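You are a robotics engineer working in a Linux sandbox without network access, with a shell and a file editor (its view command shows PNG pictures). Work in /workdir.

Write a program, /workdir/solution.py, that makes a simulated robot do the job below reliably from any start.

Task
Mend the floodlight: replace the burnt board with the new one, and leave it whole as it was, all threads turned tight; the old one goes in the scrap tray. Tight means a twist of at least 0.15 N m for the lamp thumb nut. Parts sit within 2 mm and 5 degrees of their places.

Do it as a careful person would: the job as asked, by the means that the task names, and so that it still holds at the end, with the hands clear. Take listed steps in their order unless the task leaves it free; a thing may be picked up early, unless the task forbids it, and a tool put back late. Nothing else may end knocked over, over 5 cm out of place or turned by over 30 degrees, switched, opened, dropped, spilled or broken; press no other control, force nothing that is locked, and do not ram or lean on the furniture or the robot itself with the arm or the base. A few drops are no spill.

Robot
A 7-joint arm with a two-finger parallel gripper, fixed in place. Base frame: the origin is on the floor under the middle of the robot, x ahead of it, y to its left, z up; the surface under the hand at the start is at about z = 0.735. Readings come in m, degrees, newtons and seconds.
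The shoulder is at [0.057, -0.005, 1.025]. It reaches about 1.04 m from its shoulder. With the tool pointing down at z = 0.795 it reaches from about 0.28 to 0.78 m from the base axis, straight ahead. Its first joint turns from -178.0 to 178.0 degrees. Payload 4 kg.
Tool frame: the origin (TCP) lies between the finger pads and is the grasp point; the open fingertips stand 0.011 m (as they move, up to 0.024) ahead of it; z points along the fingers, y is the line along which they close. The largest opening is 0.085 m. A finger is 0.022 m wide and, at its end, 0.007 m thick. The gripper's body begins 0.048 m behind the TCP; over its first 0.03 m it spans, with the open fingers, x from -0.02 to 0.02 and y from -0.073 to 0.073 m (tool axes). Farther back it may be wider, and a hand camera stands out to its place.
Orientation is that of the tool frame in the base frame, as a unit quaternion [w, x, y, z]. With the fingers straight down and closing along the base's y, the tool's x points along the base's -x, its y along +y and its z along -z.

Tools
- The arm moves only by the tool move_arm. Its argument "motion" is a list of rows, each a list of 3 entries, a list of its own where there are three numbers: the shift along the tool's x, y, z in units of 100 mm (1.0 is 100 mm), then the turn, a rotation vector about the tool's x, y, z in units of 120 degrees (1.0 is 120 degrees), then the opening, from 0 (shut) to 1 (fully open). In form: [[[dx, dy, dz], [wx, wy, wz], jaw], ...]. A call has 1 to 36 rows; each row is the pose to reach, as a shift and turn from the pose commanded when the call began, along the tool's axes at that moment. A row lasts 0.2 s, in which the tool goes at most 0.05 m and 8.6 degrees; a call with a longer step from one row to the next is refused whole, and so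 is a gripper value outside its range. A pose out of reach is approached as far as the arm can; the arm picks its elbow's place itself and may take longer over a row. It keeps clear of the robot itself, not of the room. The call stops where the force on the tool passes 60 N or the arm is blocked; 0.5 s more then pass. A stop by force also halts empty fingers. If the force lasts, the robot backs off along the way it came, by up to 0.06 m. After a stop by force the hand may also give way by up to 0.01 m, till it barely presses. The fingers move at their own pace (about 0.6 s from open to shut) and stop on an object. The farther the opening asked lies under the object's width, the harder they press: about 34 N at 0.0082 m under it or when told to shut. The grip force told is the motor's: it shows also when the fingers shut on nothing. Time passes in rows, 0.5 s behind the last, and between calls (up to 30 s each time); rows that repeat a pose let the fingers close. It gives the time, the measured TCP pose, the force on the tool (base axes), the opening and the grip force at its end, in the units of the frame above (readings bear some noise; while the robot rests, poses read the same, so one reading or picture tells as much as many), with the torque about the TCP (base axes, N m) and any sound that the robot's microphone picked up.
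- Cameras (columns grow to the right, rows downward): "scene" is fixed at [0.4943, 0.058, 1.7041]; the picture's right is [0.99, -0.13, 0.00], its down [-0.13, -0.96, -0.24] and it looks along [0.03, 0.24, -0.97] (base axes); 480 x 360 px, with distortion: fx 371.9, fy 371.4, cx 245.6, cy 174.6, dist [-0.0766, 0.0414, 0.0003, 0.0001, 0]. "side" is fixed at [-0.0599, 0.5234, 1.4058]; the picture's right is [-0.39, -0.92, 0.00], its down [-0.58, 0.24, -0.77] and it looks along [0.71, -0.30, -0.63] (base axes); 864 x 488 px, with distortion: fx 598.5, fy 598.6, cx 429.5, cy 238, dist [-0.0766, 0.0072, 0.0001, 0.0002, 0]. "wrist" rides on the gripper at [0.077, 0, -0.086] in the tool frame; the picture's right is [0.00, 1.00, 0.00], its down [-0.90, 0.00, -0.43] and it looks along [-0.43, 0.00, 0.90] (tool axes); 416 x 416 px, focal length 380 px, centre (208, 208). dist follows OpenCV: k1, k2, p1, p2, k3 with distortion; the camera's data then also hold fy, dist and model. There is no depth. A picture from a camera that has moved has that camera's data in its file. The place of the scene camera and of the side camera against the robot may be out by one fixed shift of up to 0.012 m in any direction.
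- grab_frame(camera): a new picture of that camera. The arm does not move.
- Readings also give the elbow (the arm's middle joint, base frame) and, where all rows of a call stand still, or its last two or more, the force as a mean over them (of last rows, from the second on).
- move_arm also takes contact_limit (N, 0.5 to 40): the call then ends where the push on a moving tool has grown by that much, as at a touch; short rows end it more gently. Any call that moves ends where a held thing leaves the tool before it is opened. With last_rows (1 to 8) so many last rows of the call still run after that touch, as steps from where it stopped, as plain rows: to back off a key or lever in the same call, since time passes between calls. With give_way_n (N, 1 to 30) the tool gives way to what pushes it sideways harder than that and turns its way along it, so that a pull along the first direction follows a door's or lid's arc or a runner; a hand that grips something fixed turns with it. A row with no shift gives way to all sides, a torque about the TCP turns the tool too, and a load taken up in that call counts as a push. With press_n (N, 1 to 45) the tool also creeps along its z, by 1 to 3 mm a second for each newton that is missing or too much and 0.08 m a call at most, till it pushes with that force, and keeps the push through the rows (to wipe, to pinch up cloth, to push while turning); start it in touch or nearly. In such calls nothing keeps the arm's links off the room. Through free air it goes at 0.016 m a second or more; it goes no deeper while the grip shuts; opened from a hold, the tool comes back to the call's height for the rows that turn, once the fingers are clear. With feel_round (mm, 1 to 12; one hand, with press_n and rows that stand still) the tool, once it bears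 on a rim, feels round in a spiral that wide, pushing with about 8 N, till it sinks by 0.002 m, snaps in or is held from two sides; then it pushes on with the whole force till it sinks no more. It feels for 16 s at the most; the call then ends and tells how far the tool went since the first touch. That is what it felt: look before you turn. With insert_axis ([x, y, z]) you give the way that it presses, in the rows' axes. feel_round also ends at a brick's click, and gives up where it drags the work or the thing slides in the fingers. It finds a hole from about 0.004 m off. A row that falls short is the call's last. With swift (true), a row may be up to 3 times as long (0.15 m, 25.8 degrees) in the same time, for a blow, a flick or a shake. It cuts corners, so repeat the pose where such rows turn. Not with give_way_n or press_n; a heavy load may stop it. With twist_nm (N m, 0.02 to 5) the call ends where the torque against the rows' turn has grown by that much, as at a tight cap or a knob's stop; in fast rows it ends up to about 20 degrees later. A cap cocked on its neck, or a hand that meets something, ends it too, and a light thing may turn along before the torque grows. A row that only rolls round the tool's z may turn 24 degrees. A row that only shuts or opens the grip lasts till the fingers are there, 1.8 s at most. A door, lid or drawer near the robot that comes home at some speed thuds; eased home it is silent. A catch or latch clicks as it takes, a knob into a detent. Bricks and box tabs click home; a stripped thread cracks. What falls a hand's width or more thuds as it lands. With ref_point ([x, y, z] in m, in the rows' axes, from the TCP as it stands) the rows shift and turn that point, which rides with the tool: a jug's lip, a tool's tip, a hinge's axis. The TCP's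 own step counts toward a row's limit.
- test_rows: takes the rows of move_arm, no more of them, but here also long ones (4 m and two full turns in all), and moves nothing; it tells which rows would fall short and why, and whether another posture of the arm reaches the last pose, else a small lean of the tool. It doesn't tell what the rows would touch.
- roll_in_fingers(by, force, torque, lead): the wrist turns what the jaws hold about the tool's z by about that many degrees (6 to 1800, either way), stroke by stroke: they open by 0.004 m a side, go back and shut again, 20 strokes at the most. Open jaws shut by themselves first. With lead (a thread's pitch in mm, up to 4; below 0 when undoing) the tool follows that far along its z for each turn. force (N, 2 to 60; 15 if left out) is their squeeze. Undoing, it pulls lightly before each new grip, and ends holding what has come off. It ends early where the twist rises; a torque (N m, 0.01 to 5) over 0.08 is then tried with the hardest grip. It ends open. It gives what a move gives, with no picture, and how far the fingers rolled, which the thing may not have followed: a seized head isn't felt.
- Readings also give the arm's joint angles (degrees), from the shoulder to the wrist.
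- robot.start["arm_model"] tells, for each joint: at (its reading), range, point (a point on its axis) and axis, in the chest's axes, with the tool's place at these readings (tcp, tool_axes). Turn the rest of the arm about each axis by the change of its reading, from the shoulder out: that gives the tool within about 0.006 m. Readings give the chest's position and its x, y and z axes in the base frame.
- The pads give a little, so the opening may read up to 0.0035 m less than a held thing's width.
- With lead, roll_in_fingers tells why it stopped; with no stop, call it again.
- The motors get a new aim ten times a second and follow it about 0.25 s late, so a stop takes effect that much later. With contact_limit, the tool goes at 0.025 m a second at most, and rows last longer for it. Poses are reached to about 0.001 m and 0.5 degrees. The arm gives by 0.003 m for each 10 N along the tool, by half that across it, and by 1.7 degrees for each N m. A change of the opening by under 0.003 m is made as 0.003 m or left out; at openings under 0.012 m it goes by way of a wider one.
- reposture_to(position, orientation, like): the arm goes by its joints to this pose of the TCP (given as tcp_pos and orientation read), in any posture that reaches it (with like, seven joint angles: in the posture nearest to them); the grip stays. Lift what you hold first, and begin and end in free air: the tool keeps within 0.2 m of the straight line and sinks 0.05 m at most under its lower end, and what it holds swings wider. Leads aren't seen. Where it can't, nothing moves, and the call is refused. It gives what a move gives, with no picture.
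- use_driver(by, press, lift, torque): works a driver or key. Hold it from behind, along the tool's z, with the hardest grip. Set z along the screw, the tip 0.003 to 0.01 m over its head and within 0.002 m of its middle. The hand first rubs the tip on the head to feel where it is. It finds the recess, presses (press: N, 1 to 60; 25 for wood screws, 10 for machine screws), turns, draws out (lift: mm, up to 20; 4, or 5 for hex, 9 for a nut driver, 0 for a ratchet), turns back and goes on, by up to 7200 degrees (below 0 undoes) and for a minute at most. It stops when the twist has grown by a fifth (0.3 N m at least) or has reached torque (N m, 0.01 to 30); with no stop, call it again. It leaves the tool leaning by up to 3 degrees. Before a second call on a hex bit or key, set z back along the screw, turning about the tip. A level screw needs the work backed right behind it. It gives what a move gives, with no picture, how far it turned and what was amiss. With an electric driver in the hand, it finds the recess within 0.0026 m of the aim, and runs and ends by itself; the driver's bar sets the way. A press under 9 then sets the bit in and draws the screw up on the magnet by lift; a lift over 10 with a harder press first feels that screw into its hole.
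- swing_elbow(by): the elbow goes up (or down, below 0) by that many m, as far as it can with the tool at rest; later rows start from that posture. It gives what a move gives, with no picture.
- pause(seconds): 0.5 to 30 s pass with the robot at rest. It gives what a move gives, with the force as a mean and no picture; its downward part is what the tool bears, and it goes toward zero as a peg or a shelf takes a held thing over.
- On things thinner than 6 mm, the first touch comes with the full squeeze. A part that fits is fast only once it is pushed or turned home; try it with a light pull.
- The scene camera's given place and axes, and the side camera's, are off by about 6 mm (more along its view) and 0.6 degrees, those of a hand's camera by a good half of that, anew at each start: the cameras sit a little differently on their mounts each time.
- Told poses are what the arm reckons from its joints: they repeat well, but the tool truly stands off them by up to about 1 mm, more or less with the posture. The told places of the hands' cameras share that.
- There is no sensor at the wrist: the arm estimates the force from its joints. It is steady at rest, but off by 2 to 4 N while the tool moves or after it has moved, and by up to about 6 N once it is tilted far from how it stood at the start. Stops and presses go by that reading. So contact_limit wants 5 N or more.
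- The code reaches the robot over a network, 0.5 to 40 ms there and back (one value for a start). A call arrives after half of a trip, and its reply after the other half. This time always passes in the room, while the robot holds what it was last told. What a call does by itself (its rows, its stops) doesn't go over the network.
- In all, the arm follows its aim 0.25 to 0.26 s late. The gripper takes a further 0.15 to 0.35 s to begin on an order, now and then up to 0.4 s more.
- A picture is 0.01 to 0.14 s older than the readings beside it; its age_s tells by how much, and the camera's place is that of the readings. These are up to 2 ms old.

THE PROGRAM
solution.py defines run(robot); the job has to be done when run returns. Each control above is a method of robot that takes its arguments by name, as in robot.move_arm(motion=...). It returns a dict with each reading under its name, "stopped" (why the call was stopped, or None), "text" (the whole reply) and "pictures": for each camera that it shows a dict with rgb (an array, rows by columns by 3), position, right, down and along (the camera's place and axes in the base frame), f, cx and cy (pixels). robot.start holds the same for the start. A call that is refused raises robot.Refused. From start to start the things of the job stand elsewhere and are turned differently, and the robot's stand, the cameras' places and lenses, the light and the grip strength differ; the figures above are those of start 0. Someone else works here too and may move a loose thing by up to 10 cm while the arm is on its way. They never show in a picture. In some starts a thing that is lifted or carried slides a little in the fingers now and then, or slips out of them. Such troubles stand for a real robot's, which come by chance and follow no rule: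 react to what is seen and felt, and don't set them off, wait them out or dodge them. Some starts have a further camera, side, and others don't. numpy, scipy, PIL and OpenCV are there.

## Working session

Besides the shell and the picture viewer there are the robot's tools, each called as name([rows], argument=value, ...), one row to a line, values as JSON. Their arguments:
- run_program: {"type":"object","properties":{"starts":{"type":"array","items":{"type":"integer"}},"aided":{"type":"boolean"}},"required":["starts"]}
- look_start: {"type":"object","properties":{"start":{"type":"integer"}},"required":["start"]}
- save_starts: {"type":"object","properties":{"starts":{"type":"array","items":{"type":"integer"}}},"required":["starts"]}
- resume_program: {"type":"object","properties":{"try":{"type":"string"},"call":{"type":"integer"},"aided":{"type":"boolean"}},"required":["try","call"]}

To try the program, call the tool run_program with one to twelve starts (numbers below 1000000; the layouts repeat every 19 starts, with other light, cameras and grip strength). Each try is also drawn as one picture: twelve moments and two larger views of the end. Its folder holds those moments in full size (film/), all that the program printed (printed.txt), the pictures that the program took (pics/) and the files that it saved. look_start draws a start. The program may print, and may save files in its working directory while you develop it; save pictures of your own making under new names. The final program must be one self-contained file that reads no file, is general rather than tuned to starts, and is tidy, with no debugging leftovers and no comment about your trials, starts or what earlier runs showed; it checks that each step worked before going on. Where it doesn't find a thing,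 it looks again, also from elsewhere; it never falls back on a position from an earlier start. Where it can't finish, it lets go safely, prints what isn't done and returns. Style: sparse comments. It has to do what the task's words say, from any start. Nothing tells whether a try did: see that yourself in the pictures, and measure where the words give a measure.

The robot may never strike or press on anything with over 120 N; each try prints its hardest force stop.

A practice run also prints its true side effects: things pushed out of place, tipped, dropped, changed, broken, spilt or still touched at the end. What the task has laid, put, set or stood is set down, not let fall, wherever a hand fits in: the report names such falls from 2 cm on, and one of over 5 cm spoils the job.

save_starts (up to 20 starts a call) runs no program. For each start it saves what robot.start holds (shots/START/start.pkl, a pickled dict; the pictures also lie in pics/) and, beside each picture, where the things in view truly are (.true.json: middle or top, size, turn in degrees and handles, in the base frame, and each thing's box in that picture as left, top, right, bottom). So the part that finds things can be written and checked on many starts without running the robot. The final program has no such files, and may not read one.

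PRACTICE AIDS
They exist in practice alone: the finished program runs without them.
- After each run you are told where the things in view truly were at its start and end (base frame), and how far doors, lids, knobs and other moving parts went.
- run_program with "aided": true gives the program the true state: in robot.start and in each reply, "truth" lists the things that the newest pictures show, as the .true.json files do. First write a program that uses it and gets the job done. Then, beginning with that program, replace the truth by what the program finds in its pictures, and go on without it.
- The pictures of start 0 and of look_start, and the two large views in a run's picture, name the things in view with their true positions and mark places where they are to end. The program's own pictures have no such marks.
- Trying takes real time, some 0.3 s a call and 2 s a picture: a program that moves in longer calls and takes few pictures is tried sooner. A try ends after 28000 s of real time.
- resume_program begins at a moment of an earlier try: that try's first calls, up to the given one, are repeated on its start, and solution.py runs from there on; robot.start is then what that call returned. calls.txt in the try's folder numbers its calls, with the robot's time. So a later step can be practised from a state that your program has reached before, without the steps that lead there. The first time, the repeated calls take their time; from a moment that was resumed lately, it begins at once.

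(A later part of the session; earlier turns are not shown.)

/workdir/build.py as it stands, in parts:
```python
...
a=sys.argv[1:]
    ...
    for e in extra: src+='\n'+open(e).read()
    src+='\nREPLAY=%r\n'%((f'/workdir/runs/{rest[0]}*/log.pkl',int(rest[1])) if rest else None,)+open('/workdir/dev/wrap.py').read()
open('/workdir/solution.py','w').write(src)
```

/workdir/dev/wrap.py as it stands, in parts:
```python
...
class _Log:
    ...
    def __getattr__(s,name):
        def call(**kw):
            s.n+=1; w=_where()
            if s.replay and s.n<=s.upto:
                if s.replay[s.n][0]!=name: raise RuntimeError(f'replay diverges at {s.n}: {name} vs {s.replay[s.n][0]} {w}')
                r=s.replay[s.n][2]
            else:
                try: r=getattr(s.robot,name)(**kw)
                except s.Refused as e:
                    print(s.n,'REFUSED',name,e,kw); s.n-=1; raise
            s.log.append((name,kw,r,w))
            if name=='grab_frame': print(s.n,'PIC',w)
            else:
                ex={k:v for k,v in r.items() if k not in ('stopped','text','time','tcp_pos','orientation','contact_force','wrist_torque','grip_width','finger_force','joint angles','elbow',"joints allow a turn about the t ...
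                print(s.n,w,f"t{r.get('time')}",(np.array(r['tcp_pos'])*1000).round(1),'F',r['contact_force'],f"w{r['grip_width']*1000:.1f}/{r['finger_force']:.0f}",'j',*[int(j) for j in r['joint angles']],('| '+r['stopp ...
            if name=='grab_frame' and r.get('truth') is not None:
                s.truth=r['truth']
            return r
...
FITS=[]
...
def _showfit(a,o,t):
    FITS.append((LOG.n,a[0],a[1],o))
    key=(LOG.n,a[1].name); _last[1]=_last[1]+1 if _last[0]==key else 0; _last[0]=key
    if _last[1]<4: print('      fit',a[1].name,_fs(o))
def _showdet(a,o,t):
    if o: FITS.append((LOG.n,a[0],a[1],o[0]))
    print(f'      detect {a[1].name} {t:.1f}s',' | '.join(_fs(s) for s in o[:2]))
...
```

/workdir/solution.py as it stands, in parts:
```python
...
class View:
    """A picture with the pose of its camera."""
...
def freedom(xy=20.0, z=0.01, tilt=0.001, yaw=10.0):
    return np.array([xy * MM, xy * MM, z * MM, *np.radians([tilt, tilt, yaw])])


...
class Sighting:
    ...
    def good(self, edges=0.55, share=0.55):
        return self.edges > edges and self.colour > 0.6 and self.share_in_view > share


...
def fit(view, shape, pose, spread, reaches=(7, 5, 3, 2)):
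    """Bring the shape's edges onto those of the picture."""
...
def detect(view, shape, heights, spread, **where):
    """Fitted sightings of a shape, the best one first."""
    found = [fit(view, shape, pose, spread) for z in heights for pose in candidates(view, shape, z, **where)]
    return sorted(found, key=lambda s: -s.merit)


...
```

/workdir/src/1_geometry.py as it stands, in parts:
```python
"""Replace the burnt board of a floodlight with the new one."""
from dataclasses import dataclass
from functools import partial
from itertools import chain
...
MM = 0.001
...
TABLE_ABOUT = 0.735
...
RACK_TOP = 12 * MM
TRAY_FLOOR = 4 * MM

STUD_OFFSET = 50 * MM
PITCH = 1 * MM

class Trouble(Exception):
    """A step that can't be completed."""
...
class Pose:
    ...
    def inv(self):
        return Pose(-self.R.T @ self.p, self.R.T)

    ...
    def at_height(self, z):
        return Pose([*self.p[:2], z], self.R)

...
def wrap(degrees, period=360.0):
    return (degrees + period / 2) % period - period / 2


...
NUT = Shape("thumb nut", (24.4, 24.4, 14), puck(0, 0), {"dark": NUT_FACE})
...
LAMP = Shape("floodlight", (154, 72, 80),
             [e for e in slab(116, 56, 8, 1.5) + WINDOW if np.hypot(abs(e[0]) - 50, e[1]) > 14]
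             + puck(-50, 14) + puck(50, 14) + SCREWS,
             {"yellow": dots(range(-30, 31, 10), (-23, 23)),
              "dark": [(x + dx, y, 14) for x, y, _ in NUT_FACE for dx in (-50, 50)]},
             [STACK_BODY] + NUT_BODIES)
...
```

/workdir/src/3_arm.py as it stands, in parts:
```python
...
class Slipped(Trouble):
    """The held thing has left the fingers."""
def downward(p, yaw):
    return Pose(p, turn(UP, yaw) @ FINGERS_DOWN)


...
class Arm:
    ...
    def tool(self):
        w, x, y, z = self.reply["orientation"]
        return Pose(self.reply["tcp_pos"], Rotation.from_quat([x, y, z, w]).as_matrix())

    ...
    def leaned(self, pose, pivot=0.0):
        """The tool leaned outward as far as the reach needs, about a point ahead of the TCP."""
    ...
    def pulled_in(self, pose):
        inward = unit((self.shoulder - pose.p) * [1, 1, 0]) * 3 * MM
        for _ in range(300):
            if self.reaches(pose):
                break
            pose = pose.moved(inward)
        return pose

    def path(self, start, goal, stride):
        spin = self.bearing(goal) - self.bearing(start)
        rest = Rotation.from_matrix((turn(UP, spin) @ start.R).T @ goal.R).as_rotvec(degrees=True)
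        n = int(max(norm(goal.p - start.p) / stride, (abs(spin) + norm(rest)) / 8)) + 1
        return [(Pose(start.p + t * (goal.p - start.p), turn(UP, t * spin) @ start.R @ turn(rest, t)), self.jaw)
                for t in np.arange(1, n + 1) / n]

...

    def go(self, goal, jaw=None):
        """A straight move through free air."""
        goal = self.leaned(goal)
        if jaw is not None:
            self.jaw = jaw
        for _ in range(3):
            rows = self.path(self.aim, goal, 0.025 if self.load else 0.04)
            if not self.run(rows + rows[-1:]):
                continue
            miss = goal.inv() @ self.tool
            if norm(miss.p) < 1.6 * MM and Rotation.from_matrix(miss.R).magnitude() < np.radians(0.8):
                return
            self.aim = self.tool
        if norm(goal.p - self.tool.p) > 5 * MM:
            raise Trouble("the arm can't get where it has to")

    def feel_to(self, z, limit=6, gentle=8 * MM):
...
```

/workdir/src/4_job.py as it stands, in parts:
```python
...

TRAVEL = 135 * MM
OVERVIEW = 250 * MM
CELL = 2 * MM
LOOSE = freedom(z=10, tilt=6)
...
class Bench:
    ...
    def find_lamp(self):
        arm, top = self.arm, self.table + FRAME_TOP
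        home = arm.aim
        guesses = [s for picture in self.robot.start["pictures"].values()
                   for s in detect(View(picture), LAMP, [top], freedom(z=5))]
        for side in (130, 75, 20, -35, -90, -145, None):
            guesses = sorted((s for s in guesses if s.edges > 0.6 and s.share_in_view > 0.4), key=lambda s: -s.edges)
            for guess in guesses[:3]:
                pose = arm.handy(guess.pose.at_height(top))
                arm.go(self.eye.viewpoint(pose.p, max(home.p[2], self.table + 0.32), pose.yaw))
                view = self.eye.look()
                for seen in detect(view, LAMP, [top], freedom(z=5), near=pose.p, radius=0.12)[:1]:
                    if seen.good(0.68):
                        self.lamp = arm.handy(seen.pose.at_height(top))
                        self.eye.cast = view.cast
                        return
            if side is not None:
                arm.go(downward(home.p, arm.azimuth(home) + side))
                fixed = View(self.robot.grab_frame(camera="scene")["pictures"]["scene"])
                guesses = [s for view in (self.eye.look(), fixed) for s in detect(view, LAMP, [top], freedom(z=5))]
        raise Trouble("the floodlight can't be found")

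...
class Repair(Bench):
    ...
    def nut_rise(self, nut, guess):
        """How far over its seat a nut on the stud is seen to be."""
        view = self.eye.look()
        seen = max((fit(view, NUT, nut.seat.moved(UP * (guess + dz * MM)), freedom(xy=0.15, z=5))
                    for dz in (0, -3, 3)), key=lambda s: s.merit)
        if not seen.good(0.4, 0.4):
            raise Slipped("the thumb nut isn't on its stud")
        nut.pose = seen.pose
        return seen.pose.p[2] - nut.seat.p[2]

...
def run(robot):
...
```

```bash
cd /workdir; python3 - <<'E'
import re
def sub(f,a,b):
    s=open(f).read(); assert s.count(a)==1,(f,a,s.count(a)); open(f,'w').write(s.replace(a,b))
sub('src/3_arm.py','''    def go(self, goal, jaw=None):
        """A straight move through free air."""
        goal = self.leaned(goal)
        if jaw is not None:
            self.jaw = jaw
        for _ in range(3):
            rows = self.path(self.aim, goal, 0.025 if self.load else 0.04)
            if not self.run(rows + rows[-1:]):
                continue
            miss = goal.inv() @ self.tool
            if norm(miss.p) < 1.6 * MM and Rotation.from_matrix(miss.R).magnitude() < np.radians(0.8):
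                return
            self.aim = self.tool
        if norm(goal.p - self.tool.p) > 5 * MM:
            raise Trouble("the arm can't get where it has to")
''','''    def is_at(self, goal, distance, degrees):
        miss = goal.inv() @ self.tool
        return norm(miss.p) < distance and Rotation.from_matrix(miss.R).magnitude() < np.radians(degrees)

    def straight_to(self, goal):
        for _ in range(3):
            rows = self.path(self.aim, goal, 0.025 if self.load else 0.04)
            if self.run(rows + rows[-1:]):
                if self.is_at(goal, 1.6 * MM, 0.8):
                    return True
                self.aim = self.tool
        return self.is_at(goal, 5 * MM, 3)

    def untwist(self, pose):
        """Go by the joints to a pose high over the bench, with the elbow up and the wrist straight."""
        azimuth = float(self.azimuth(pose))
        x, y, z, w = Rotation.from_matrix(pose.R).as_quat().tolist()
        with suppress(self.robot.Refused):
            self.reply = self.robot.reposture_to(position=pose.p.tolist(), orientation=[w, x, y, z],
                                                 like=[azimuth, 20, 0, 80, 0, 80, float(wrap(pose.yaw - azimuth))])
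            self.aim = pose if self.is_at(pose, 1.6 * MM, 0.8) else self.tool

    def go(self, goal, jaw=None):
        """A straight move through free air; in another posture, if a joint comes to its end."""
        goal = self.leaned(goal)
        if jaw is not None:
            self.jaw = jaw
        if self.straight_to(goal):
            return
        if min(goal.p[2], self.tool.p[2]) > TABLE_ABOUT + TRAVEL - 15 * MM:
            high = max(goal.p[2], TABLE_ABOUT + OVERVIEW)
            self.straight_to(self.pulled_in(self.tool.at_height(high)))
            self.untwist(self.pulled_in(goal.at_height(high)))
            if self.straight_to(goal):
                return
        raise Trouble("the arm can't get where it has to")
''')
sub('src/1_geometry.py','from dataclasses import dataclass\n','from contextlib import suppress\nfrom dataclasses import dataclass\n')
sub('src/1_geometry.py','TRAY_FLOOR = 4 * MM\n','TRAY_FLOOR = 4 * MM\nTRAVEL = 135 * MM\nOVERVIEW = 250 * MM\n')
sub('src/4_job.py','TRAVEL = 135 * MM\nOVERVIEW = 250 * MM\n','')
sub('src/4_job.py','''        home = arm.aim
        guesses = [s for picture in self.robot.start["pictures"].values()
                   for s in detect(View(picture), LAMP, [top], freedom(z=5))]
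''','''        home = arm.aim
        guesses = [s for picture in self.robot.start["pictures"].values()
                   for s in detect(View(picture), LAMP, [top], freedom(z=5))]
        arm.untwist(downward(home.p, arm.azimuth(home) + 100))
''')
sub('src/4_job.py','''        if not seen.good(0.4, 0.4):
            raise Slipped("the thumb nut isn't on its stud")
''','''        if not fit(view, NUT, seen.pose, freedom(xy=1, z=2, tilt=1), (4, 3, 2)).good(0.55, 0.4):
            raise Slipped("the thumb nut isn't on its stud")
''')
sub('dev/wrap.py','''    FITS.append((LOG.n,a[0],a[1],o))
''','''    if globals().get('OFFLINE'): FITS.append((LOG.n,a[0],a[1],o))
''')
sub('dev/wrap.py','''    if o: FITS.append''','''    if o and globals().get('OFFLINE'): FITS.append''')
sub('dev/wrap.py',"""f"w{r['grip_width']*1000:.1f}/{r['finger_force']:.0f}",""","""f"w{r['grip_width']*1000:.1f}/{r['finger_force']:.0f}",""")
E
python3 build.py dev; python3 -m py_compile solution.py; for r in 010_start18:122 010_start2:90; do d=${r%:*}; n=${r#*:}; grep -A22 "^$n " runs/$d/log.txt | cut -c1-170; echo; done; cat odd.py
```

```text
122 pick_up>lift>feel_to t326.6 [471.3 257.4 841.8] F [-0.5, -0.1, 0.0] w0.0/5 j -2 53 -61 94 51 64 60 | stopped in row 4: the held thing left the tool; the commanded pos
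Looking again: the reflector block slipped out of the fingers.
123 grip t327.9 [471.3 257.4 841.8] F [-0.3, -0.1, 0.1] w62.4/0 j -2 53 -61 93 51 65 60  
124 rise>go t328.9 [470.9 257.4 870. ] F [-0.6, 0.4, 1.0] w62.4/0 j -2 51 -63 92 48 68 62  
125 PIC 
      fit reflector block [470.3 258.2 802.4] y134.6 t0.3 e0.92 c1.00 v1.00
      fit reflector block [470.7 257.7 801.2] y134.6 t0.0 e0.83 c1.00 v1.00
126 pick_up>travel>go t329.9 [471.  257.4 870.2] F [-0.3, 0.4, 0.9] w62.4/0 j -2 51 -63 92 48 68 62  
127 pick_up>travel>feel_to t332.1 [470.2 257.7 834.6] F [-0.2, 0.9, 2.0] w62.4/0 j -1 53 -60 94 51 63 60  
128 PIC pick_up
      fit reflector block [470.7 257.8 801.7] y134.5 t0.1 e0.84 c1.00 v1.00
      fit reflector block [470.8 257.7 801.2] y134.5 t0.0 e0.86 c1.00 v1.00
129 pick_up>go t333.1 [470.4 257.7 834.9] F [-0.1, 1.0, 1.9] w62.4/0 j -1 53 -60 94 51 63 60  
130 pick_up>feel_to t335.5 [470.2 257.6 807.3] F [0.0, 1.3, 1.4] w62.4/0 j 0 56 -59 95 54 61 58  
131 PIC pick_up
      fit reflector block [470.8 257.8 801.6] y134.5 t0.1 e0.89 c1.00 v0.76
132 pick_up>grip t337.2 [470.5 257.7 807.5] F [0.2, 1.0, 1.3] w54.0/43 j -1 56 -59 95 54 61 58  
133 pick_up>lift>feel_to t340.5 [470.7 257.3 870. ] F [0.1, 1.9, -0.7] w54.0/42 j -2 51 -63 92 48 67 62  
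134 over>travel>go t343.6 [192.8 307.3 870.5] F [0.7, 0.9, 1.4] w54.0/42 j 22 33 -62 120 39 49 9  
135 PIC over>_check_hold>check_hold
      fit reflector block [193.1 307.3 864.3] y117.0 t0.2 e0.91 c1.00 v0.73
      HOLD [ 0.26 -0.08  5.82] [ 0.2 -0.2 -0. ] was [-0.16  0.    5.88] [-0.  -0.3 -0.2]
136 set_down>travel>go t344.6 [193.1 307.3 870.4] F [0.7, 1.0, 1.5] w54.0/42 j 22 33 -62 120 39 49 9  

90 pick_up>lift>feel_to t291.3 [398.4 328.5 856.1] F [-0.7, -0.7, -1.5] w45.2/0 j 14 44 -49 96 39 57 57 | stopped in row 4: the held thing left the tool; the commanded po
Looking again: the front frame slipped out of the fingers.
91 grip t292.6 [398.3 328.5 856.3] F [-0.6, -0.4, -1.1] w64.0/0 j 14 44 -49 96 39 57 57  
92 rise>go t293.5 [398.2 328.5 869.8] F [-1.2, -0.6, -0.6] w64.0/0 j 13 43 -50 95 38 59 58  
93 PIC 
      fit front frame [398.8 328.3 815. ] y134.8 t0.5 e0.95 c1.00 v1.00
      fit front frame [398.8 328.2 814.7] y134.8 t0.0 e0.94 c1.00 v1.00
94 pick_up>travel>go t294.5 [399.3 328.6 869.5] F [-1.4, -0.1, -0.6] w64.0/0 j 13 43 -50 95 38 59 58  
95 pick_up>travel>feel_to t296.1 [398.6 328.7 847.1] F [-0.7, -1.3, 1.5] w64.0/0 j 14 45 -48 96 39 56 56  
96 PIC pick_up
      fit front frame [398.9 328.2 814.7] y134.7 t0.2 e0.95 c1.00 v1.00
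      fit front frame [398.9 328.3 814.7] y134.7 t0.0 e0.95 c1.00 v1.00
97 pick_up>go t297.0 [398.6 328.7 847.2] F [-0.7, -1.3, 1.5] w64.0/0 j 14 45 -48 96 39 56 56  
98 pick_up>feel_to t299.1 [398.6 328.6 827.9] F [-0.7, 0.3, 0.3] w64.0/0 j 15 46 -47 97 41 54 55  
99 PIC pick_up
      fit front frame [399.1 328.1 814.8] y134.8 t0.1 e0.93 c1.00 v0.89
100 pick_up>grip t301.0 [398.8 328.7 828.1] F [-0.5, 0.8, 0.3] w56.0/35 j 15 46 -47 97 41 54 55  
101 pick_up>lift>feel_to t303.4 [399.  329.  869.3] F [-1.2, -0.4, -1.7] w56.0/35 j 14 43 -50 95 37 59 58  
102 over>travel>go t305.1 [320.  251.3 869.2] F [-0.1, -0.5, -2.4] w56.0/35 j 5 32 -53 116 35 49 55  
103 PIC over>_check_hold>check_hold
      fit front frame [319.8 250.7 856.1] y134.5 t0.0 e0.91 c1.00 v0.79
      HOLD [ 0.13 -0.29 13.38] [-0.   0.   0.3] was [-0.69  0.   13.31] [0.2 0.1 0.1]
104 set_down>travel>go t306.0 [321.1 251.4 869.1] F [-0.6, -0.5, -1.8] w56.0/35 j 5 32 -53 115 35 49 55  

"""odd.py RUNGLOB : unusual events in the logs"""
import sys,glob,re,numpy as np
for d in sorted(glob.glob(f'runs/{sys.argv[1]}*')):
    try: L=open(d+'/log.txt').read().split('\n')
    except OSError: continue
    print('==',d.split('/')[1]); n=0; step=0; lasth=None; where=''; seen=set()
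    for l in L:
        m=re.match(r'(\d+) (PIC )?(\S*)',l)
        if m: n=int(m[1]); where=m[3]
        if l.startswith('done'): step+=1; lasth=None; continue
        out=None
        if l and l[0] not in ' 0123456789': out=l
        elif 'REFUSED' in l or 'sound' in l or 'heard' in l: out=l[:230]
        elif step and 'detect' in l and 'tray' not in l and (n,'d') not in seen: out=l.strip().split('|')[0]; seen.add((n,'d'))
        elif 'HOLD' in l:
            h=np.array([float(x) for x in re.findall(r'-?\d+\.?\d*',l)])
            d_=h[:6]-h[6:12]
            if abs(d_[:3]).max()>1.2 or abs(d_[3:5]).max()>1.5: out=l.strip()
            lasth=h
        elif ' fit ' in l and step and (n,'f') not in seen:
            seen.add((n,'f')); e=float(re.search(r' e(\d\.\d+)',l)[1])
            if e<0.62: out=l.strip()
        elif '|' in l and m and 'CONTACT' not in l and 'torque asked' not in l: out=l[:260]
        elif 'CONTACT' in l and re.search('pick_up|unscrew|lift|travel|drag',where): out=l[:120]
        if m and re.search('(stack|start_thread)>go',where):
            if (step,'g') in seen: out='RETRY '+l[:100]
            seen.add((step,'g'))
        if out: print(f'  s{step} {n} {where.split(">")[-1]}:',out)
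```

run_program(starts=[30,33,21,27,28,37])

```text
start 30: the program ran to its end; ended at 839 s after 355 calls; force stops 0; side effects: none; picture: runs/011_start30/film.png
truly, at the start (base frame, m): new board middle [0.389, 0.547, 0.749], turned -53.0 degrees; spacer plate middle [0.506, 0.364, 0.78], turned -45.0 degrees; reflector block middle [0.506, 0.364, 0.792], turned -45.0 degrees; cover pane middle [0.506, 0.364, 0.804], turned -45.0 degrees; front frame middle [0.506, 0.364, 0.811], turned -45.0 degrees; lamp thumb nut middle [0.47, 0.4, 0.822], turned -45.0 degrees; lamp thumb nut middle [0.541, 0.329, 0.822], turned -45.0 degrees; burnt board middle [0.506, 0.364, 0.775], turned -45.0 degrees; scrap tray top [0.709, 0.261, 0.739], turned -24.0 degrees; blue shipping box right front ear middle [0.123, 0.589, 0.736], turned to -0.0 degrees (shut 90.0, open 0.0); o-ring tin middle [0.237, 0.576, 0.744], turned -37.0 degrees; ribbed parts rest middle [0.306, 0.483, 0.741], turned -53.0 degrees; blue shipping box right side middle [0.185, 0.651, 0.736], turned to 0.0 degrees (shut 90.0, open 0.0); blue shipping box inner wall middle [0.004, 0.634, 0.736], turned to -0.0 degrees (shut 90.0, open 0.0); blue shipping box wall top middle [0.023, 0.653, 0.736], turned to -0.0 degrees (shut 90.0, open 0.0); blue shipping box front wall middle [0.043, 0.672, 0.736], turned to -0.0 degrees (shut 90.0, open 0.0)
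truly, at the end (base frame, m): new board middle [0.505, 0.364, 0.775], turned -45.0 degrees; spacer plate middle [0.505, 0.364, 0.78], turned -45.0 degrees; reflector block middle [0.505, 0.364, 0.792], turned -45.0 degrees; cover pane middle [0.505, 0.364, 0.804], turned -45.0 degrees; front frame middle [0.506, 0.365, 0.811], turned -45.0 degrees; lamp thumb nut middle [0.47, 0.4, 0.822], turned 66.0 degrees; lamp thumb nut middle [0.541, 0.329, 0.822], turned 55.0 degrees; burnt board middle [0.707, 0.261, 0.741], turned -114.0 degrees; scrap tray top [0.709, 0.261, 0.739], turned -24.0 degrees; scrap tray middle [0.709, 0.261, 0.747], turned -24.0 degrees; leaflet middle [0.671, 0.633, 0.868], turned -52.0 degrees; ribbed parts rest middle [0.306, 0.483, 0.741], turned -53.0 degrees
truly, parts that move: blue shipping box right front ear turns from 90 (shut) to 0 (open) degrees: -0 at the start, -0 to -0 on the way, -0 at the end; blue shipping box right side turns from 90 (shut) to 0 (open) degrees: 0 at the start, 0 to 0 on the way, 0 at the end; blue shipping box inner wall turns from 90 (shut) to 0 (open) degrees: -0 at the start, -0 to -0 on the way, -0 at the end; blue shipping box wall top turns from 90 (shut) to 0 (open) degrees: -0 at the start, -0 to -0 on the way, -0 at the end; blue shipping box front wall turns from 90 (shut) to 0 (open) degrees: -0 at the start, -0 to -0 on the way, -0 at the end; blue shipping box right back ear turns from 90 (shut) to 0 (open) degrees: 0 at the start, 0 to 0 on the way, 0 at the end; blue shipping box right lid wing turns from 90 (shut) to 0 (open) degrees: 0 at the start, 0 to 0 on the way, 0 at the end
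353 The floodlight is mended.

start 33: the program ran to its end; ended at 862 s after 383 calls; force stops 0; side effects: none; picture: runs/011_start33/film.png
truly, at the start (base frame, m): new board middle [0.429, 0.593, 0.749], turned -40.0 degrees; spacer plate middle [0.506, 0.435, 0.78], turned -45.0 degrees; reflector block middle [0.506, 0.435, 0.792], turned -45.0 degrees; cover pane middle [0.506, 0.435, 0.804], turned -45.0 degrees; front frame middle [0.506, 0.435, 0.811], turned -45.0 degrees; lamp thumb nut middle [0.47, 0.47, 0.822], turned -45.0 degrees; lamp thumb nut middle [0.541, 0.4, 0.822], turned -45.0 degrees; burnt board middle [0.506, 0.435, 0.775], turned -45.0 degrees; scrap tray top [0.587, 0.314, 0.739], turned -42.0 degrees; scrap tray middle [0.587, 0.314, 0.747], turned -42.0 degrees
truly, at the end (base frame, m): new board middle [0.505, 0.434, 0.775], turned -45.0 degrees; spacer plate middle [0.506, 0.435, 0.78], turned 135.0 degrees; reflector block middle [0.506, 0.435, 0.792], turned -45.0 degrees; cover pane middle [0.506, 0.435, 0.804], turned -45.0 degrees; front frame middle [0.505, 0.435, 0.811], turned -45.0 degrees; lamp thumb nut middle [0.47, 0.47, 0.822], turned 40.0 degrees; lamp thumb nut middle [0.541, 0.4, 0.822], turned 62.0 degrees; burnt board middle [0.586, 0.314, 0.741], turned -132.0 degrees; scrap tray top [0.588, 0.314, 0.739], turned -42.0 degrees; scrap tray middle [0.588, 0.314, 0.747], turned -42.0 degrees; leaflet middle [0.655, 0.653, 0.868], turned -49.0 degrees; ribbed parts rest middle [0.361, 0.513, 0.741], turned -40.0 degrees
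truly, parts that move: blue shipping box right side turns from 90 (shut) to 0 (open) degrees: 0 at the start, 0 to 0 on the way, 0 at the end; blue shipping box right back ear turns from 90 (shut) to 0 (open) degrees: 0 at the start, 0 to 0 on the way, 0 at the end; blue shipping box right front ear turns from 90 (shut) to 0 (open) degrees: -0 at the start, -0 to -0 on the way, -0 at the end; blue shipping box right lid wing turns from 90 (shut) to 0 (open) degrees: 0 at the start, 0 to 0 on the way, 0 at the end
90 Looking again: the front frame slipped out of the fingers.
190 Looking again: the spacer plate slipped out of the fingers.
211 Looking again: the spacer plate sat askew in the fingers.
258 Looking again: the cover pane slipped out of the fingers.
381 The floodlight is mended.

start 21: the program ran to its end; ended at 827 s after 356 calls; force stops 0; side effects: none; picture: runs/011_start21/film.png
truly, at the start (base frame, m): new board middle [0.396, 0.522, 0.749], turned -55.0 degrees; spacer plate middle [0.4, 0.329, 0.78], turned -45.0 degrees; reflector block middle [0.4, 0.329, 0.792], turned -45.0 degrees; cover pane middle [0.4, 0.329, 0.804], turned -45.0 degrees; front frame middle [0.4, 0.329, 0.811], turned -45.0 degrees; lamp thumb nut middle [0.364, 0.364, 0.822], turned -45.0 degrees; lamp thumb nut middle [0.435, 0.293, 0.822], turned -45.0 degrees; burnt board middle [0.4, 0.329, 0.775], turned -45.0 degrees; scrap tray top [0.585, 0.237, 0.739], turned -25.0 degrees
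truly, at the end (base frame, m): new board middle [0.4, 0.329, 0.775], turned -45.0 degrees; spacer plate middle [0.4, 0.329, 0.78], turned -45.0 degrees; reflector block middle [0.4, 0.329, 0.792], turned -45.0 degrees; cover pane middle [0.4, 0.33, 0.804], turned -45.0 degrees; front frame middle [0.4, 0.329, 0.811], turned -45.0 degrees; lamp thumb nut middle [0.364, 0.364, 0.822], turned 51.0 degrees; lamp thumb nut middle [0.435, 0.293, 0.822], turned 52.0 degrees; burnt board middle [0.588, 0.239, 0.741], turned -115.0 degrees; scrap tray top [0.585, 0.237, 0.739], turned -25.0 degrees; scrap tray middle [0.585, 0.237, 0.747], turned -25.0 degrees; ribbed parts rest middle [0.31, 0.462, 0.741], turned -55.0 degrees; leaflet middle [0.676, 0.526, 0.868], turned -45.0 degrees
truly, parts that move: blue shipping box right side turns from 90 (shut) to 0 (open) degrees: 0 at the start, 0 to 0 on the way, 0 at the end; blue shipping box right back ear turns from 90 (shut) to 0 (open) degrees: 0 at the start, 0 to 0 on the way, 0 at the end; blue shipping box right front ear turns from 90 (shut) to 0 (open) degrees: -0 at the start, -0 to -0 on the way, -0 at the end; blue shipping box right lid wing turns from 90 (shut) to 0 (open) degrees: 0 at the start, 0 to 0 on the way, 0 at the end
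354 The floodlight is mended.

start 27: the program ran to its end; ended at 830 s after 363 calls; force stops 0; side effects: none; picture: runs/011_start27/film.png
truly, at the start (base frame, m): new board middle [0.453, 0.436, 0.749], turned -44.0 degrees; spacer plate middle [0.541, 0.258, 0.78], turned -45.0 degrees; reflector block middle [0.541, 0.258, 0.792], turned -45.0 degrees; cover pane middle [0.541, 0.258, 0.804], turned -45.0 degrees; front frame middle [0.541, 0.258, 0.811], turned -45.0 degrees; lamp thumb nut middle [0.506, 0.293, 0.822], turned -45.0 degrees; lamp thumb nut middle [0.576, 0.223, 0.822], turned -45.0 degrees; burnt board middle [0.541, 0.258, 0.775], turned -45.0 degrees; scrap tray top [0.652, 0.113, 0.739], turned -27.0 degrees; ribbed parts rest middle [0.38, 0.361, 0.741], turned -44.0 degrees; scrap tray middle [0.652, 0.113, 0.747], turned -27.0 degrees
truly, at the end (base frame, m): new board middle [0.541, 0.259, 0.775], turned -45.0 degrees; spacer plate middle [0.542, 0.259, 0.78], turned -45.0 degrees; reflector block middle [0.541, 0.259, 0.792], turned -45.0 degrees; cover pane middle [0.541, 0.259, 0.804], turned -45.0 degrees; front frame middle [0.541, 0.259, 0.811], turned -45.0 degrees; lamp thumb nut middle [0.506, 0.293, 0.822], turned 60.0 degrees; lamp thumb nut middle [0.576, 0.223, 0.822], turned 42.0 degrees; burnt board middle [0.653, 0.113, 0.741], turned -117.0 degrees; scrap tray top [0.652, 0.113, 0.739], turned -27.0 degrees; scrap tray middle [0.652, 0.113, 0.747], turned -27.0 degrees; leaflet middle [0.807, 0.41, 0.868], turned -50.0 degrees; ribbed parts rest middle [0.38, 0.361, 0.741], turned -44.0 degrees
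truly, parts that move: blue shipping box right side turns from 90 (shut) to 0 (open) degrees: 0 at the start, 0 to 0 on the way, 0 at the end; blue shipping box right back ear turns from 90 (shut) to 0 (open) degrees: 0 at the start, 0 to 0 on the way, 0 at the end; blue shipping box right lid wing turns from 90 (shut) to 0 (open) degrees: 0 at the start, 0 to 0 on the way, 0 at the end; blue shipping box right front ear turns from 90 (shut) to 0 (open) degrees: -0 at the start, -0 to -0 on the way, -0 at the end; blue shipping box inner wall turns from 90 (shut) to 0 (open) degrees: -0 at the start, -0 to -0 on the way, -0 at the end
176 Looking again: the new board slipped out of the fingers.
353 Not done, from this step on: screw the thumb nut tight (the arm can't get where it has to).

start 28: the program ran to its end; ended at 688 s after 308 calls; force stops 0; side effects: none; picture: runs/011_start28/film.png
truly, at the start (base frame, m): new board middle [0.489, 0.436, 0.749], turned -57.0 degrees; spacer plate middle [0.541, 0.258, 0.78], turned -45.0 degrees; reflector block middle [0.541, 0.258, 0.792], turned -45.0 degrees; cover pane middle [0.541, 0.258, 0.804], turned -45.0 degrees; front frame middle [0.541, 0.258, 0.811], turned -45.0 degrees; lamp thumb nut middle [0.506, 0.293, 0.822], turned -45.0 degrees; lamp thumb nut middle [0.576, 0.223, 0.822], turned -45.0 degrees; burnt board middle [0.541, 0.258, 0.775], turned -45.0 degrees; scrap tray top [0.663, 0.167, 0.739], turned -62.0 degrees; o-ring tin middle [0.272, 0.47, 0.744], turned -37.0 degrees; ribbed parts rest middle [0.401, 0.379, 0.741], turned -57.0 degrees; blue shipping box right front ear middle [0.159, 0.483, 0.736], turned to -0.0 degrees (shut 90.0, open 0.0); spare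 cell case middle [0.35, 0.548, 0.744], turned -49.0 degrees; blue shipping box right side middle [0.221, 0.545, 0.736], turned to 0.0 degrees (shut 90.0, open 0.0); blue shipping box right back ear middle [0.281, 0.605, 0.736], turned to 0.0 degrees (shut 90.0, open 0.0)
truly, at the end (base frame, m): new board middle [0.541, 0.258, 0.775], turned -45.0 degrees; spacer plate middle [0.54, 0.259, 0.78], turned -45.0 degrees; reflector block middle [0.541, 0.258, 0.792], turned -45.0 degrees; cover pane middle [0.541, 0.258, 0.804], turned -45.0 degrees; front frame middle [0.541, 0.258, 0.811], turned -45.0 degrees; lamp thumb nut middle [0.506, 0.293, 0.822], turned 45.0 degrees; lamp thumb nut middle [0.402, 0.263, 0.742], turned 65.0 degrees; burnt board middle [0.662, 0.168, 0.741], turned -152.0 degrees; scrap tray top [0.663, 0.167, 0.739], turned -62.0 degrees; ribbed parts rest middle [0.401, 0.379, 0.741], turned -57.0 degrees; scrap tray middle [0.663, 0.167, 0.747], turned -62.0 degrees; leaflet middle [0.731, 0.466, 0.868], turned -42.0 degrees; o-ring tin middle [0.272, 0.47, 0.744], turned -37.0 degrees; spare cell case middle [0.35, 0.548, 0.744], turned -49.0 degrees
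truly, parts that move: blue shipping box right front ear turns from 90 (shut) to 0 (open) degrees: -0 at the start, -0 to -0 on the way, -0 at the end; blue shipping box right side turns from 90 (shut) to 0 (open) degrees: 0 at the start, 0 to 0 on the way, 0 at the end; blue shipping box right back ear turns from 90 (shut) to 0 (open) degrees: 0 at the start, 0 to 0 on the way, 0 at the end; blue shipping box right lid wing turns from 90 (shut) to 0 (open) degrees: 0 at the start, 0 to 0 on the way, 0 at the end; blue shipping box wall top turns from 90 (shut) to 0 (open) degrees: -0 at the start, -0 to -0 on the way, -0 at the end
298 Not done, from this step on: screw the thumb nut tight (the arm can't get where it has to).

start 37: the program ran to its end; ended at 799 s after 350 calls; force stops 0; side effects: none; picture: runs/011_start37/film.png
truly, at the start (base frame, m): new board middle [0.39, 0.409, 0.749], turned -62.0 degrees; spacer plate middle [0.47, 0.258, 0.78], turned -45.0 degrees; reflector block middle [0.47, 0.258, 0.792], turned -45.0 degrees; cover pane middle [0.47, 0.258, 0.804], turned -45.0 degrees; front frame middle [0.47, 0.258, 0.811], turned -45.0 degrees; lamp thumb nut middle [0.435, 0.293, 0.822], turned -45.0 degrees; lamp thumb nut middle [0.506, 0.223, 0.822], turned -45.0 degrees; burnt board middle [0.47, 0.258, 0.775], turned -45.0 degrees; scrap tray top [0.607, 0.177, 0.739], turned -42.0 degrees; ribbed parts rest middle [0.297, 0.36, 0.741], turned -62.0 degrees; scrap tray middle [0.607, 0.177, 0.747], turned -42.0 degrees
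truly, at the end (base frame, m): new board middle [0.47, 0.258, 0.775], turned -45.0 degrees; spacer plate middle [0.47, 0.258, 0.78], turned -45.0 degrees; reflector block middle [0.47, 0.258, 0.792], turned -45.0 degrees; cover pane middle [0.47, 0.258, 0.804], turned -45.0 degrees; front frame middle [0.47, 0.259, 0.811], turned -45.0 degrees; lamp thumb nut middle [0.435, 0.293, 0.822], turned 54.0 degrees; lamp thumb nut middle [0.506, 0.223, 0.822], turned 53.0 degrees; burnt board middle [0.606, 0.178, 0.741], turned -132.0 degrees; scrap tray top [0.607, 0.177, 0.739], turned -42.0 degrees; scrap tray middle [0.607, 0.177, 0.747], turned -42.0 degrees; ribbed parts rest middle [0.297, 0.36, 0.741], turned -62.0 degrees; leaflet middle [0.686, 0.497, 0.868], turned -49.0 degrees
truly, parts that move: blue shipping box right lid wing turns from 90 (shut) to 0 (open) degrees: 0 at the start, 0 to 0 on the way, 0 at the end; blue shipping box right front ear turns from 90 (shut) to 0 (open) degrees: -0 at the start, -0 to -0 on the way, -0 at the end; blue shipping box inner wall turns from 90 (shut) to 0 (open) degrees: -0 at the start, -0 to -0 on the way, -0 at the end
348 The floodlight is mended.
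```

```bash
cd /workdir; c(){ sed -e 's/out of reach, approached as far as the arm can//' -e 's/(1 is at the shoulder)//' | cut -c1-200; }; grep -E '^(29[0-9]|30[0-8]) ' runs/011_start28/log.txt | c; echo; grep -E '^(34[2-9]|35[0-5]) ' runs/011_start27/log.txt | c; echo; sed -n '/^186 /,/^228 /p' runs/011_start33/log.txt | c; for s in 30 33; do grep -E '^[123] ' runs/011_start$s/log.txt | c; done
```

```text
290 screw_on>swing_back t629.0 [505.1 292.8 842.1] F [0.3, -1.3, 0.4] w33.6/0 j 2 58 -63 83 54 71 105  
291 PIC screw_on>nut_rise
292 screw_on>stroke t635.1 [505.6 293.4 841.5] F [1.0, -1.2, 0.1] w23.6/6 j 67 58 69 86 -55 74 -103  
293 screw_on>swing_back t638.9 [505.3 293.4 843.6] F [0.8, 0.0, -0.6] w34.4/0 j 10 49 -42 83 35 60 -27  
294 screw_on>tighten t658.6 [505.3 293.8 843.1] F [1.1, -0.3, -0.4] w36.0/0 j 53 45 34 85 -28 58 -167 | the twist at the wrist rose to the torque asked for {'fingers rolled': 175.0, 'strokes': 3}
295 PIC screw_on>nut_rise
296 screw_on>go>straight_to t661.1 [504.2 292.1 849.2] F [0.8, -0.5, 0.1] w33.2/0 j 67 88 115 86 -90 115 -175  {'': 'row 6 (row 6: joint 6, 7 at its end ; short by 0.002 m and 8.0 degrees)'}
297 screw_on>go>straight_to t661.9 [504.2 291.9 849.3] F [0.8, -0.6, 0.1] w33.2/0 j 67 88 115 86 -90 115 -175  {'': 'row 1 (row 1: joint 6, 7 at its end ; short by 0.001 m and 8.0 degrees)'}
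298 screw_on>go>straight_to t662.6 [504.2 291.9 849.4] F [0.8, -0.6, 0.1] w33.2/0 j 67 88 115 86 -90 115 -175  {'': 'row 1 (row 1: joint 6, 7 at its end ; short by 0.001 m and 8.0 degrees)'}
299 withdraw>grip t663.5 [504.2 291.9 849.4] F [0.8, -0.7, 0.1] w41.2/0 j 67 88 115 86 -90 115 -175  
300 rise>go>straight_to t664.4 [503.9 292.  869.9] F [1.0, -1.3, -0.7] w41.2/0 j 68 85 114 85 -87 114 -175  
301 withdraw>go>straight_to t666.1 [503.6 289.8 917.3] F [0.9, -1.2, -0.6] w41.2/0 j 67 80 116 82 -84 117 -175  {'': 'row 2 (row 2: joint 6, 7 at its end ; short by 0.029 m and 0.0 degrees)'}
302 withdraw>go>straight_to t666.8 [502.8 288.4 938.8] F [1.3, -1.6, 1.0] w41.2/0 j 67 77 116 80 -81 117 -175  {'': 'row 1 (row 1: joint 6, 7 at its end ; short by 0.012 m and 1.0 degrees)'}
303 withdraw>go>straight_to t667.5 [503.5 286.9 949.6] F [1.2, -1.2, -0.5] w41.2/0 j 66 76 116 79 -81 118 -175  {'': 'row 1 (row 1: joint 6, 7 at its end ; short by 0.012 m and 0.0 degrees)'}
304 withdraw>go>straight_to t668.4 [502.6 286.1 962.9] F [1.0, -0.6, -0.1] w41.2/0 j 66 74 115 78 -79 117 -175  {'': 'row 1 (row 1: joint 6, 7 at its end ; short by 0.023 m and 0.0 degrees)'}
305 withdraw>go>straight_to t669.1 [501.8 284.7 973.1] F [0.1, -1.4, -0.9] w41.2/0 j 67 73 116 78 -78 117 -175  {'': 'row 1 (row 1: joint 6, 7 at its end ; short by 0.012 m and 1.0 degrees)'}
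306 withdraw>go>straight_to t669.8 [501.6 284.6 976.5] F [0.5, -1.7, -1.2] w41.2/0 j 66 73 116 78 -78 118 -175  {'': 'row 1 (row 1: joint 6, 7 at its end ; short by 0.01 m and 1.0 degrees)'}
307 withdraw>go>untwist t686.8 [503.6 292.3 985.3] F [0.8, -1.6, -0.4] w41.2/0 j 35 32 4 72 -2 74 134  
308 withdraw>go>straight_to t687.7 [503.6 292.2 985.3] F [0.8, -1.6, -0.4] w41.2/0 j 35 32 4 72 -2 74 134  

342 screw_on>swing_back t762.0 [578.1 222.9 842.1] F [-1.1, 1.4, 0.9] w33.9/0 j -6 64 -69 75 59 78 106  
343 PIC screw_on>nut_rise
344 screw_on>stroke t767.5 [577.  222.6 840.8] F [-4.2, -0.8, 0.7] w24.3/10 j 51 55 57 79 -47 70 -110  
345 screw_on>swing_back t773.1 [578.6 223.  841.5] F [-1.9, 0.4, 0.6] w33.6/0 j -6 63 -67 76 58 76 106  
346 PIC screw_on>nut_rise
347 screw_on>stroke t778.6 [577.4 222.9 840.2] F [-5.2, -1.6, 0.8] w23.7/10 j 53 58 64 79 -52 74 -107  
348 screw_on>swing_back t781.9 [578.6 222.8 841.8] F [-1.8, 0.2, 2.1] w33.9/0 j 0 54 -48 76 41 66 -28  
349 screw_on>tighten t800.6 [577.  222.3 841.2] F [-0.1, 0.2, 1.6] w36.0/0 j 34 46 20 78 -16 58 -169 | the twist at the wrist rose to the torque asked for {'fingers rolled': 150.0, 'strokes': 3}
350 PIC screw_on>nut_rise
351 screw_on>go>straight_to t803.0 [577.2 223.  847.6] F [-0.9, 0.8, 1.8] w36.0/0 j 57 81 103 79 -83 104 -175  {'': 'row 6 (row 6: joint 7 at its end ; short by 0.001 m and 6.0 degrees)'}
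352 screw_on>go>straight_to t803.8 [577.2 222.6 847.7] F [-0.9, 0.8, 1.9] w36.0/0 j 57 81 103 79 -83 104 -175  {'': 'row 1 (row 1: joint 7 at its end ; short by 0.001 m and 8.0 degrees)'}
353 screw_on>go>straight_to t804.5 [577.2 222.6 847.7] F [-0.9, 0.8, 1.8] w36.0/0 j 57 81 103 79 -83 104 -175  {'': 'row 1 (row 1: joint 7 at its end ; short by 0.001 m and 8.0 degrees)'}
354 withdraw>grip t805.6 [577.2 222.5 847.7] F [-0.9, 0.8, 1.8] w44.1/0 j 57 81 103 79 -83 104 -175  
355 rise>go>straight_to t806.6 [576.3 222.  869.2] F [-1.8, 1.5, 1.8] w44.1/0 j 56 82 109 77 -85 110 -175  

186 PIC pick_up
      fit spacer plate [378.7 534.  753.4] y140.1 t0.3 e0.90 c1.00 v1.00
187 pick_up>grip t446.5 [377.8 533.6 769.6] F [1.0, 1.7, 0.3] w48.1/38 j 41 65 -43 63 43 65 56  
188 lift>go>straight_to t447.4 [377.5 533.6 789. ] F [0.4, 1.4, -1.0] w48.1/38 j 41 63 -43 63 42 67 56  
189 rise>go>straight_to t448.9 [377.5 533.9 869.6] F [0.1, 0.5, -0.8] w48.1/38 j 41 58 -47 58 40 76 59  
190 travel>go>straight_to t450.7 [505.2 433.9 868.8] F [0.6, 0.7, -1.5] w37.2/0 j 25 59 -47 58 40 76 69 | stopped in row 8: the held thing left the tool; the commanded pose is now the measured one 
Looking again: the spacer plate slipped out of the fingers.
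191 grip t452.1 [505.4 433.7 868.8] F [0.9, 1.0, -1.1] w56.1/0 j 25 59 -47 58 39 76 69  
192 PIC 
      fit spacer plate [378.4 533.9 753.7] y140.1 t0.0 e0.00 c0.00 v0.00
      detect spacer plate 1.4s [532.8 511.4 743. ] y117.8 t2.5 e0.99 c1.00 v0.89 | [532.7 511.4 743.1] y117.8 t2.5 e0.99 c1.00 v0.89
      detect spacer plate 0.8s [515.8 505.1 783.4] y115.2 t5.9 e0.24 c0.89 v0.79 | [531.5 381.6 828.5] y37.6 t1.6 e0.39 c0.67 v0.58
      fit spacer plate [533.2 511.4 741.7] y118.4 t0.0 e0.89 c1.00 v0.89
193 travel>go>straight_to t456.0 [513.7 546.2 868.8] F [0.5, 0.1, -0.8] w56.1/0 j 45 72 -40 17 38 93 61  
194 pick_up>travel>feel_to t459.8 [514.3 546.4 792.7] F [0.5, 1.9, -0.1] w56.1/0 j 43 75 -39 27 38 83 58  
195 PIC pick_up
      fit spacer plate [532.6 511.8 743.3] y117.9 t3.0 e0.98 c1.00 v1.00
      fit spacer plate [532.9 511.2 741.7] y118.2 t0.0 e0.67 c1.00 v1.00
196 pick_up>go>straight_to t460.8 [514.4 546.3 792.7] F [0.6, 1.8, 0.0] w56.1/0 j 43 75 -39 27 38 83 58  
197 pick_up>feel_to t463.5 [514.6 545.9 757.9] F [0.4, 1.1, 0.0] w56.1/0 j 42 77 -38 29 38 79 57  
198 PIC pick_up
      fit spacer plate [533.1 511.7 742.8] y118.1 t1.1 e0.92 c1.00 v0.68
199 pick_up>grip t465.2 [513.9 546.1 758.2] F [-0.1, 0.6, -0.1] w48.3/38 j 42 77 -38 29 38 79 57  
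200 lift>go>straight_to t466.1 [514.1 546.9 778.1] F [1.6, 0.1, -0.2] w48.3/38 j 43 76 -38 27 37 81 58  
201 rise>go>straight_to t467.6 [513.5 546.4 869.6] F [0.8, 1.2, -0.9] w48.3/38 j 45 72 -38 17 36 93 62  
202 travel>go>straight_to t469.3 [476.  461.  869.5] F [0.7, 1.2, -0.3] w48.3/37 j 29 57 -46 60 39 74 65  
203 PIC over>_check_hold>check_hold
      fit spacer plate [503.7 433.6 854.3] y135.7 t1.7 e0.80 c1.00 v0.57
      HOLD [-39.04  -0.11  15.26] [ 2.9 -0.2 -0.4] was [-39.38   0.    15.35] [ 1.2 -0.3  0.2]
204 travel>go>straight_to t471.5 [349.4 560.4 869.1] F [1.7, 0.3, -1.4] w48.3/38 j 44 57 -46 60 40 73 54  
205 PIC over>_check_hold>check_hold
      fit spacer plate [379.3 535.1 853.8] y139.4 t0.2 e0.86 c1.00 v0.57
      HOLD [-39.04  -0.12  15.24] [ 3.1 -0.2 -0.3] was [-39.04  -0.11  15.26] [ 2.9 -0.2 -0.4]
206 travel>go>straight_to t472.4 [349.6 560.3 869.3] F [1.8, 0.2, -1.4] w48.3/38 j 44 57 -46 60 40 73 54  
207 set_down>travel>feel_to t475.8 [349.2 559.7 803.8] F [0.4, 0.5, -0.5] w48.3/38 j 44 62 -43 64 42 65 51  
208 park>set_down>feel_to t479.8 [349.4 559.7 769.5] F [1.0, 1.1, 0.1] w48.3/38 j 44 64 -43 65 44 62 50 | stopped in row 15: CONTACT 
209 park>set_down>feel_to t481.7 [349.3 559.6 769.5] F [1.0, 1.2, 0.3] w48.3/38 j 44 64 -43 65 44 62 50 | stopped in row 7: CONTACT 
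210 set_down>release>grip t482.8 [349.2 559.6 769.3] F [1.1, 1.0, -0.2] w56.5/0 j 44 64 -43 65 44 62 50  
211 rise>go>straight_to t484.1 [348.7 560.  869.8] F [1.3, 0.9, -1.1] w56.5/0 j 44 57 -45 60 40 73 54  
Looking again: the spacer plate sat askew in the fingers.
212 grip t484.9 [348.8 559.9 869.3] F [1.3, 0.9, -1.0] w56.5/0 j 44 57 -45 60 40 73 54  
213 PIC 
      fit spacer plate [379.1 534.1 752.9] y139.3 t0.4 e0.99 c1.00 v1.00
      fit spacer plate [378.8 534.4 753.7] y139.3 t0.0 e0.99 c1.00 v1.00
214 travel>go>straight_to t486.1 [379.5 534.5 869.9] F [0.7, 1.6, -0.8] w56.5/0 j 41 58 -45 57 38 76 59  
215 pick_up>travel>feel_to t489.9 [378.7 534.3 791.5] F [0.6, 1.1, -0.9] w56.5/0 j 41 64 -44 62 42 68 56  
216 PIC pick_up
      fit spacer plate [379.2 534.3 753.3] y139.3 t0.5 e0.95 c1.00 v1.00
      fit spacer plate [379.1 534.4 753.7] y139.3 t0.0 e0.94 c1.00 v1.00
217 pick_up>go>straight_to t490.9 [379.9 534.3 792.1] F [-0.1, 1.1, -0.8] w56.5/0 j 41 64 -44 62 42 68 56  
218 pick_up>feel_to t493.1 [379.6 534.7 769.2] F [1.2, 0.0, -0.3] w56.5/0 j 41 65 -43 63 42 66 56  
219 PIC pick_up
      fit spacer plate [379.2 534.2 753.4] y139.3 t0.3 e0.92 c1.00 v1.00
220 pick_up>grip t495.2 [379.6 534.7 769.2] F [1.2, 0.0, -0.2] w48.1/38 j 41 65 -43 63 42 66 56  
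221 lift>go>straight_to t496.2 [379.2 534.3 789.7] F [0.5, -0.2, -1.4] w48.1/38 j 41 64 -43 62 41 68 56  
222 rise>go>straight_to t497.7 [379.5 534.2 869.3] F [1.1, 1.3, -0.6] w48.1/38 j 41 58 -45 58 38 76 59  
223 travel>go>straight_to t499.8 [505.2 434.8 868.9] F [0.9, 0.7, -1.2] w48.1/37 j 26 58 -45 58 38 76 69  
224 PIC over>_check_hold>check_hold
      fit spacer plate [505.  434.3 852.4] y135.4 t3.1 e0.58 c1.00 v0.86
      fit spacer plate [510.7 427.9 857.2] y133.8 t20.5 e0.20 c1.00 v0.84
      fit spacer plate [510.2 428.6 856.3] y134.9 t13.4 e0.24 c1.00 v0.87
      fit spacer plate [513.9 425.  849.6] y134.7 t2.0 e0.26 c1.00 v0.80
      HOLD [ 0.1  -0.41 18.79] [ 0.  -0.4 -0. ] was [-0.11  0.   15.77] [-0.1 -0.5 -0.2]
      fit floodlight's foot [504.9 434.4 814.7] y135.0 t0.0 e1.00 c0.00 v1.00
225 stack>go>straight_to t501.6 [505.1 434.1 853.6] F [0.7, 0.9, -1.0] w48.1/38 j 26 59 -45 59 39 74 69  
226 stack>feel_to t504.5 [505.3 434.6 841.4] F [0.5, 0.4, -1.0] w48.1/38 j 26 60 -44 59 39 73 68  
227 PIC stack>_check_hold>check_hold
      fit spacer plate [505.  434.4 822.6] y134.8 t0.2 e0.89 c1.00 v0.88
      HOLD [ 0.08 -0.42 18.87] [ 0.1 -0.3 -0. ] was [ 0.1  -0.41 18.79] [ 0.  -0.4 -0. ]
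228 stack>feel_to t508.1 [505.9 434.7 801.1] F [-0.1, 2.1, 2.7] w48.1/38 j 26 63 -44 62 41 69 67  
1 survey>find_lamp>untwist t11.0 [ 118.2  444.1 1043. ] F [0.5, -0.3, 0.0] w85.1/0 j 82 19 0 83 0 77 99  
2 find_lamp>go>straight_to t13.7 [ 472.7  390.  1055.4] F [0.9, 0.3, -0.5] w85.1/0 j 49 37 13 52 -8 91 96  
3 PIC survey>find_lamp
1 survey>find_lamp>untwist t11.8 [ 434.8  150.9 1078.4] F [1.0, -0.2, -0.4] w85.3/0 j 20 12 -1 85 0 81 100  
2 find_lamp>go>straight_to t14.5 [ 457.6  477.1 1078.4] F [0.3, 0.8, 0.4] w85.3/0 j 48 49 -8 24 6 106 83  
3 PIC survey>find_lamp
```

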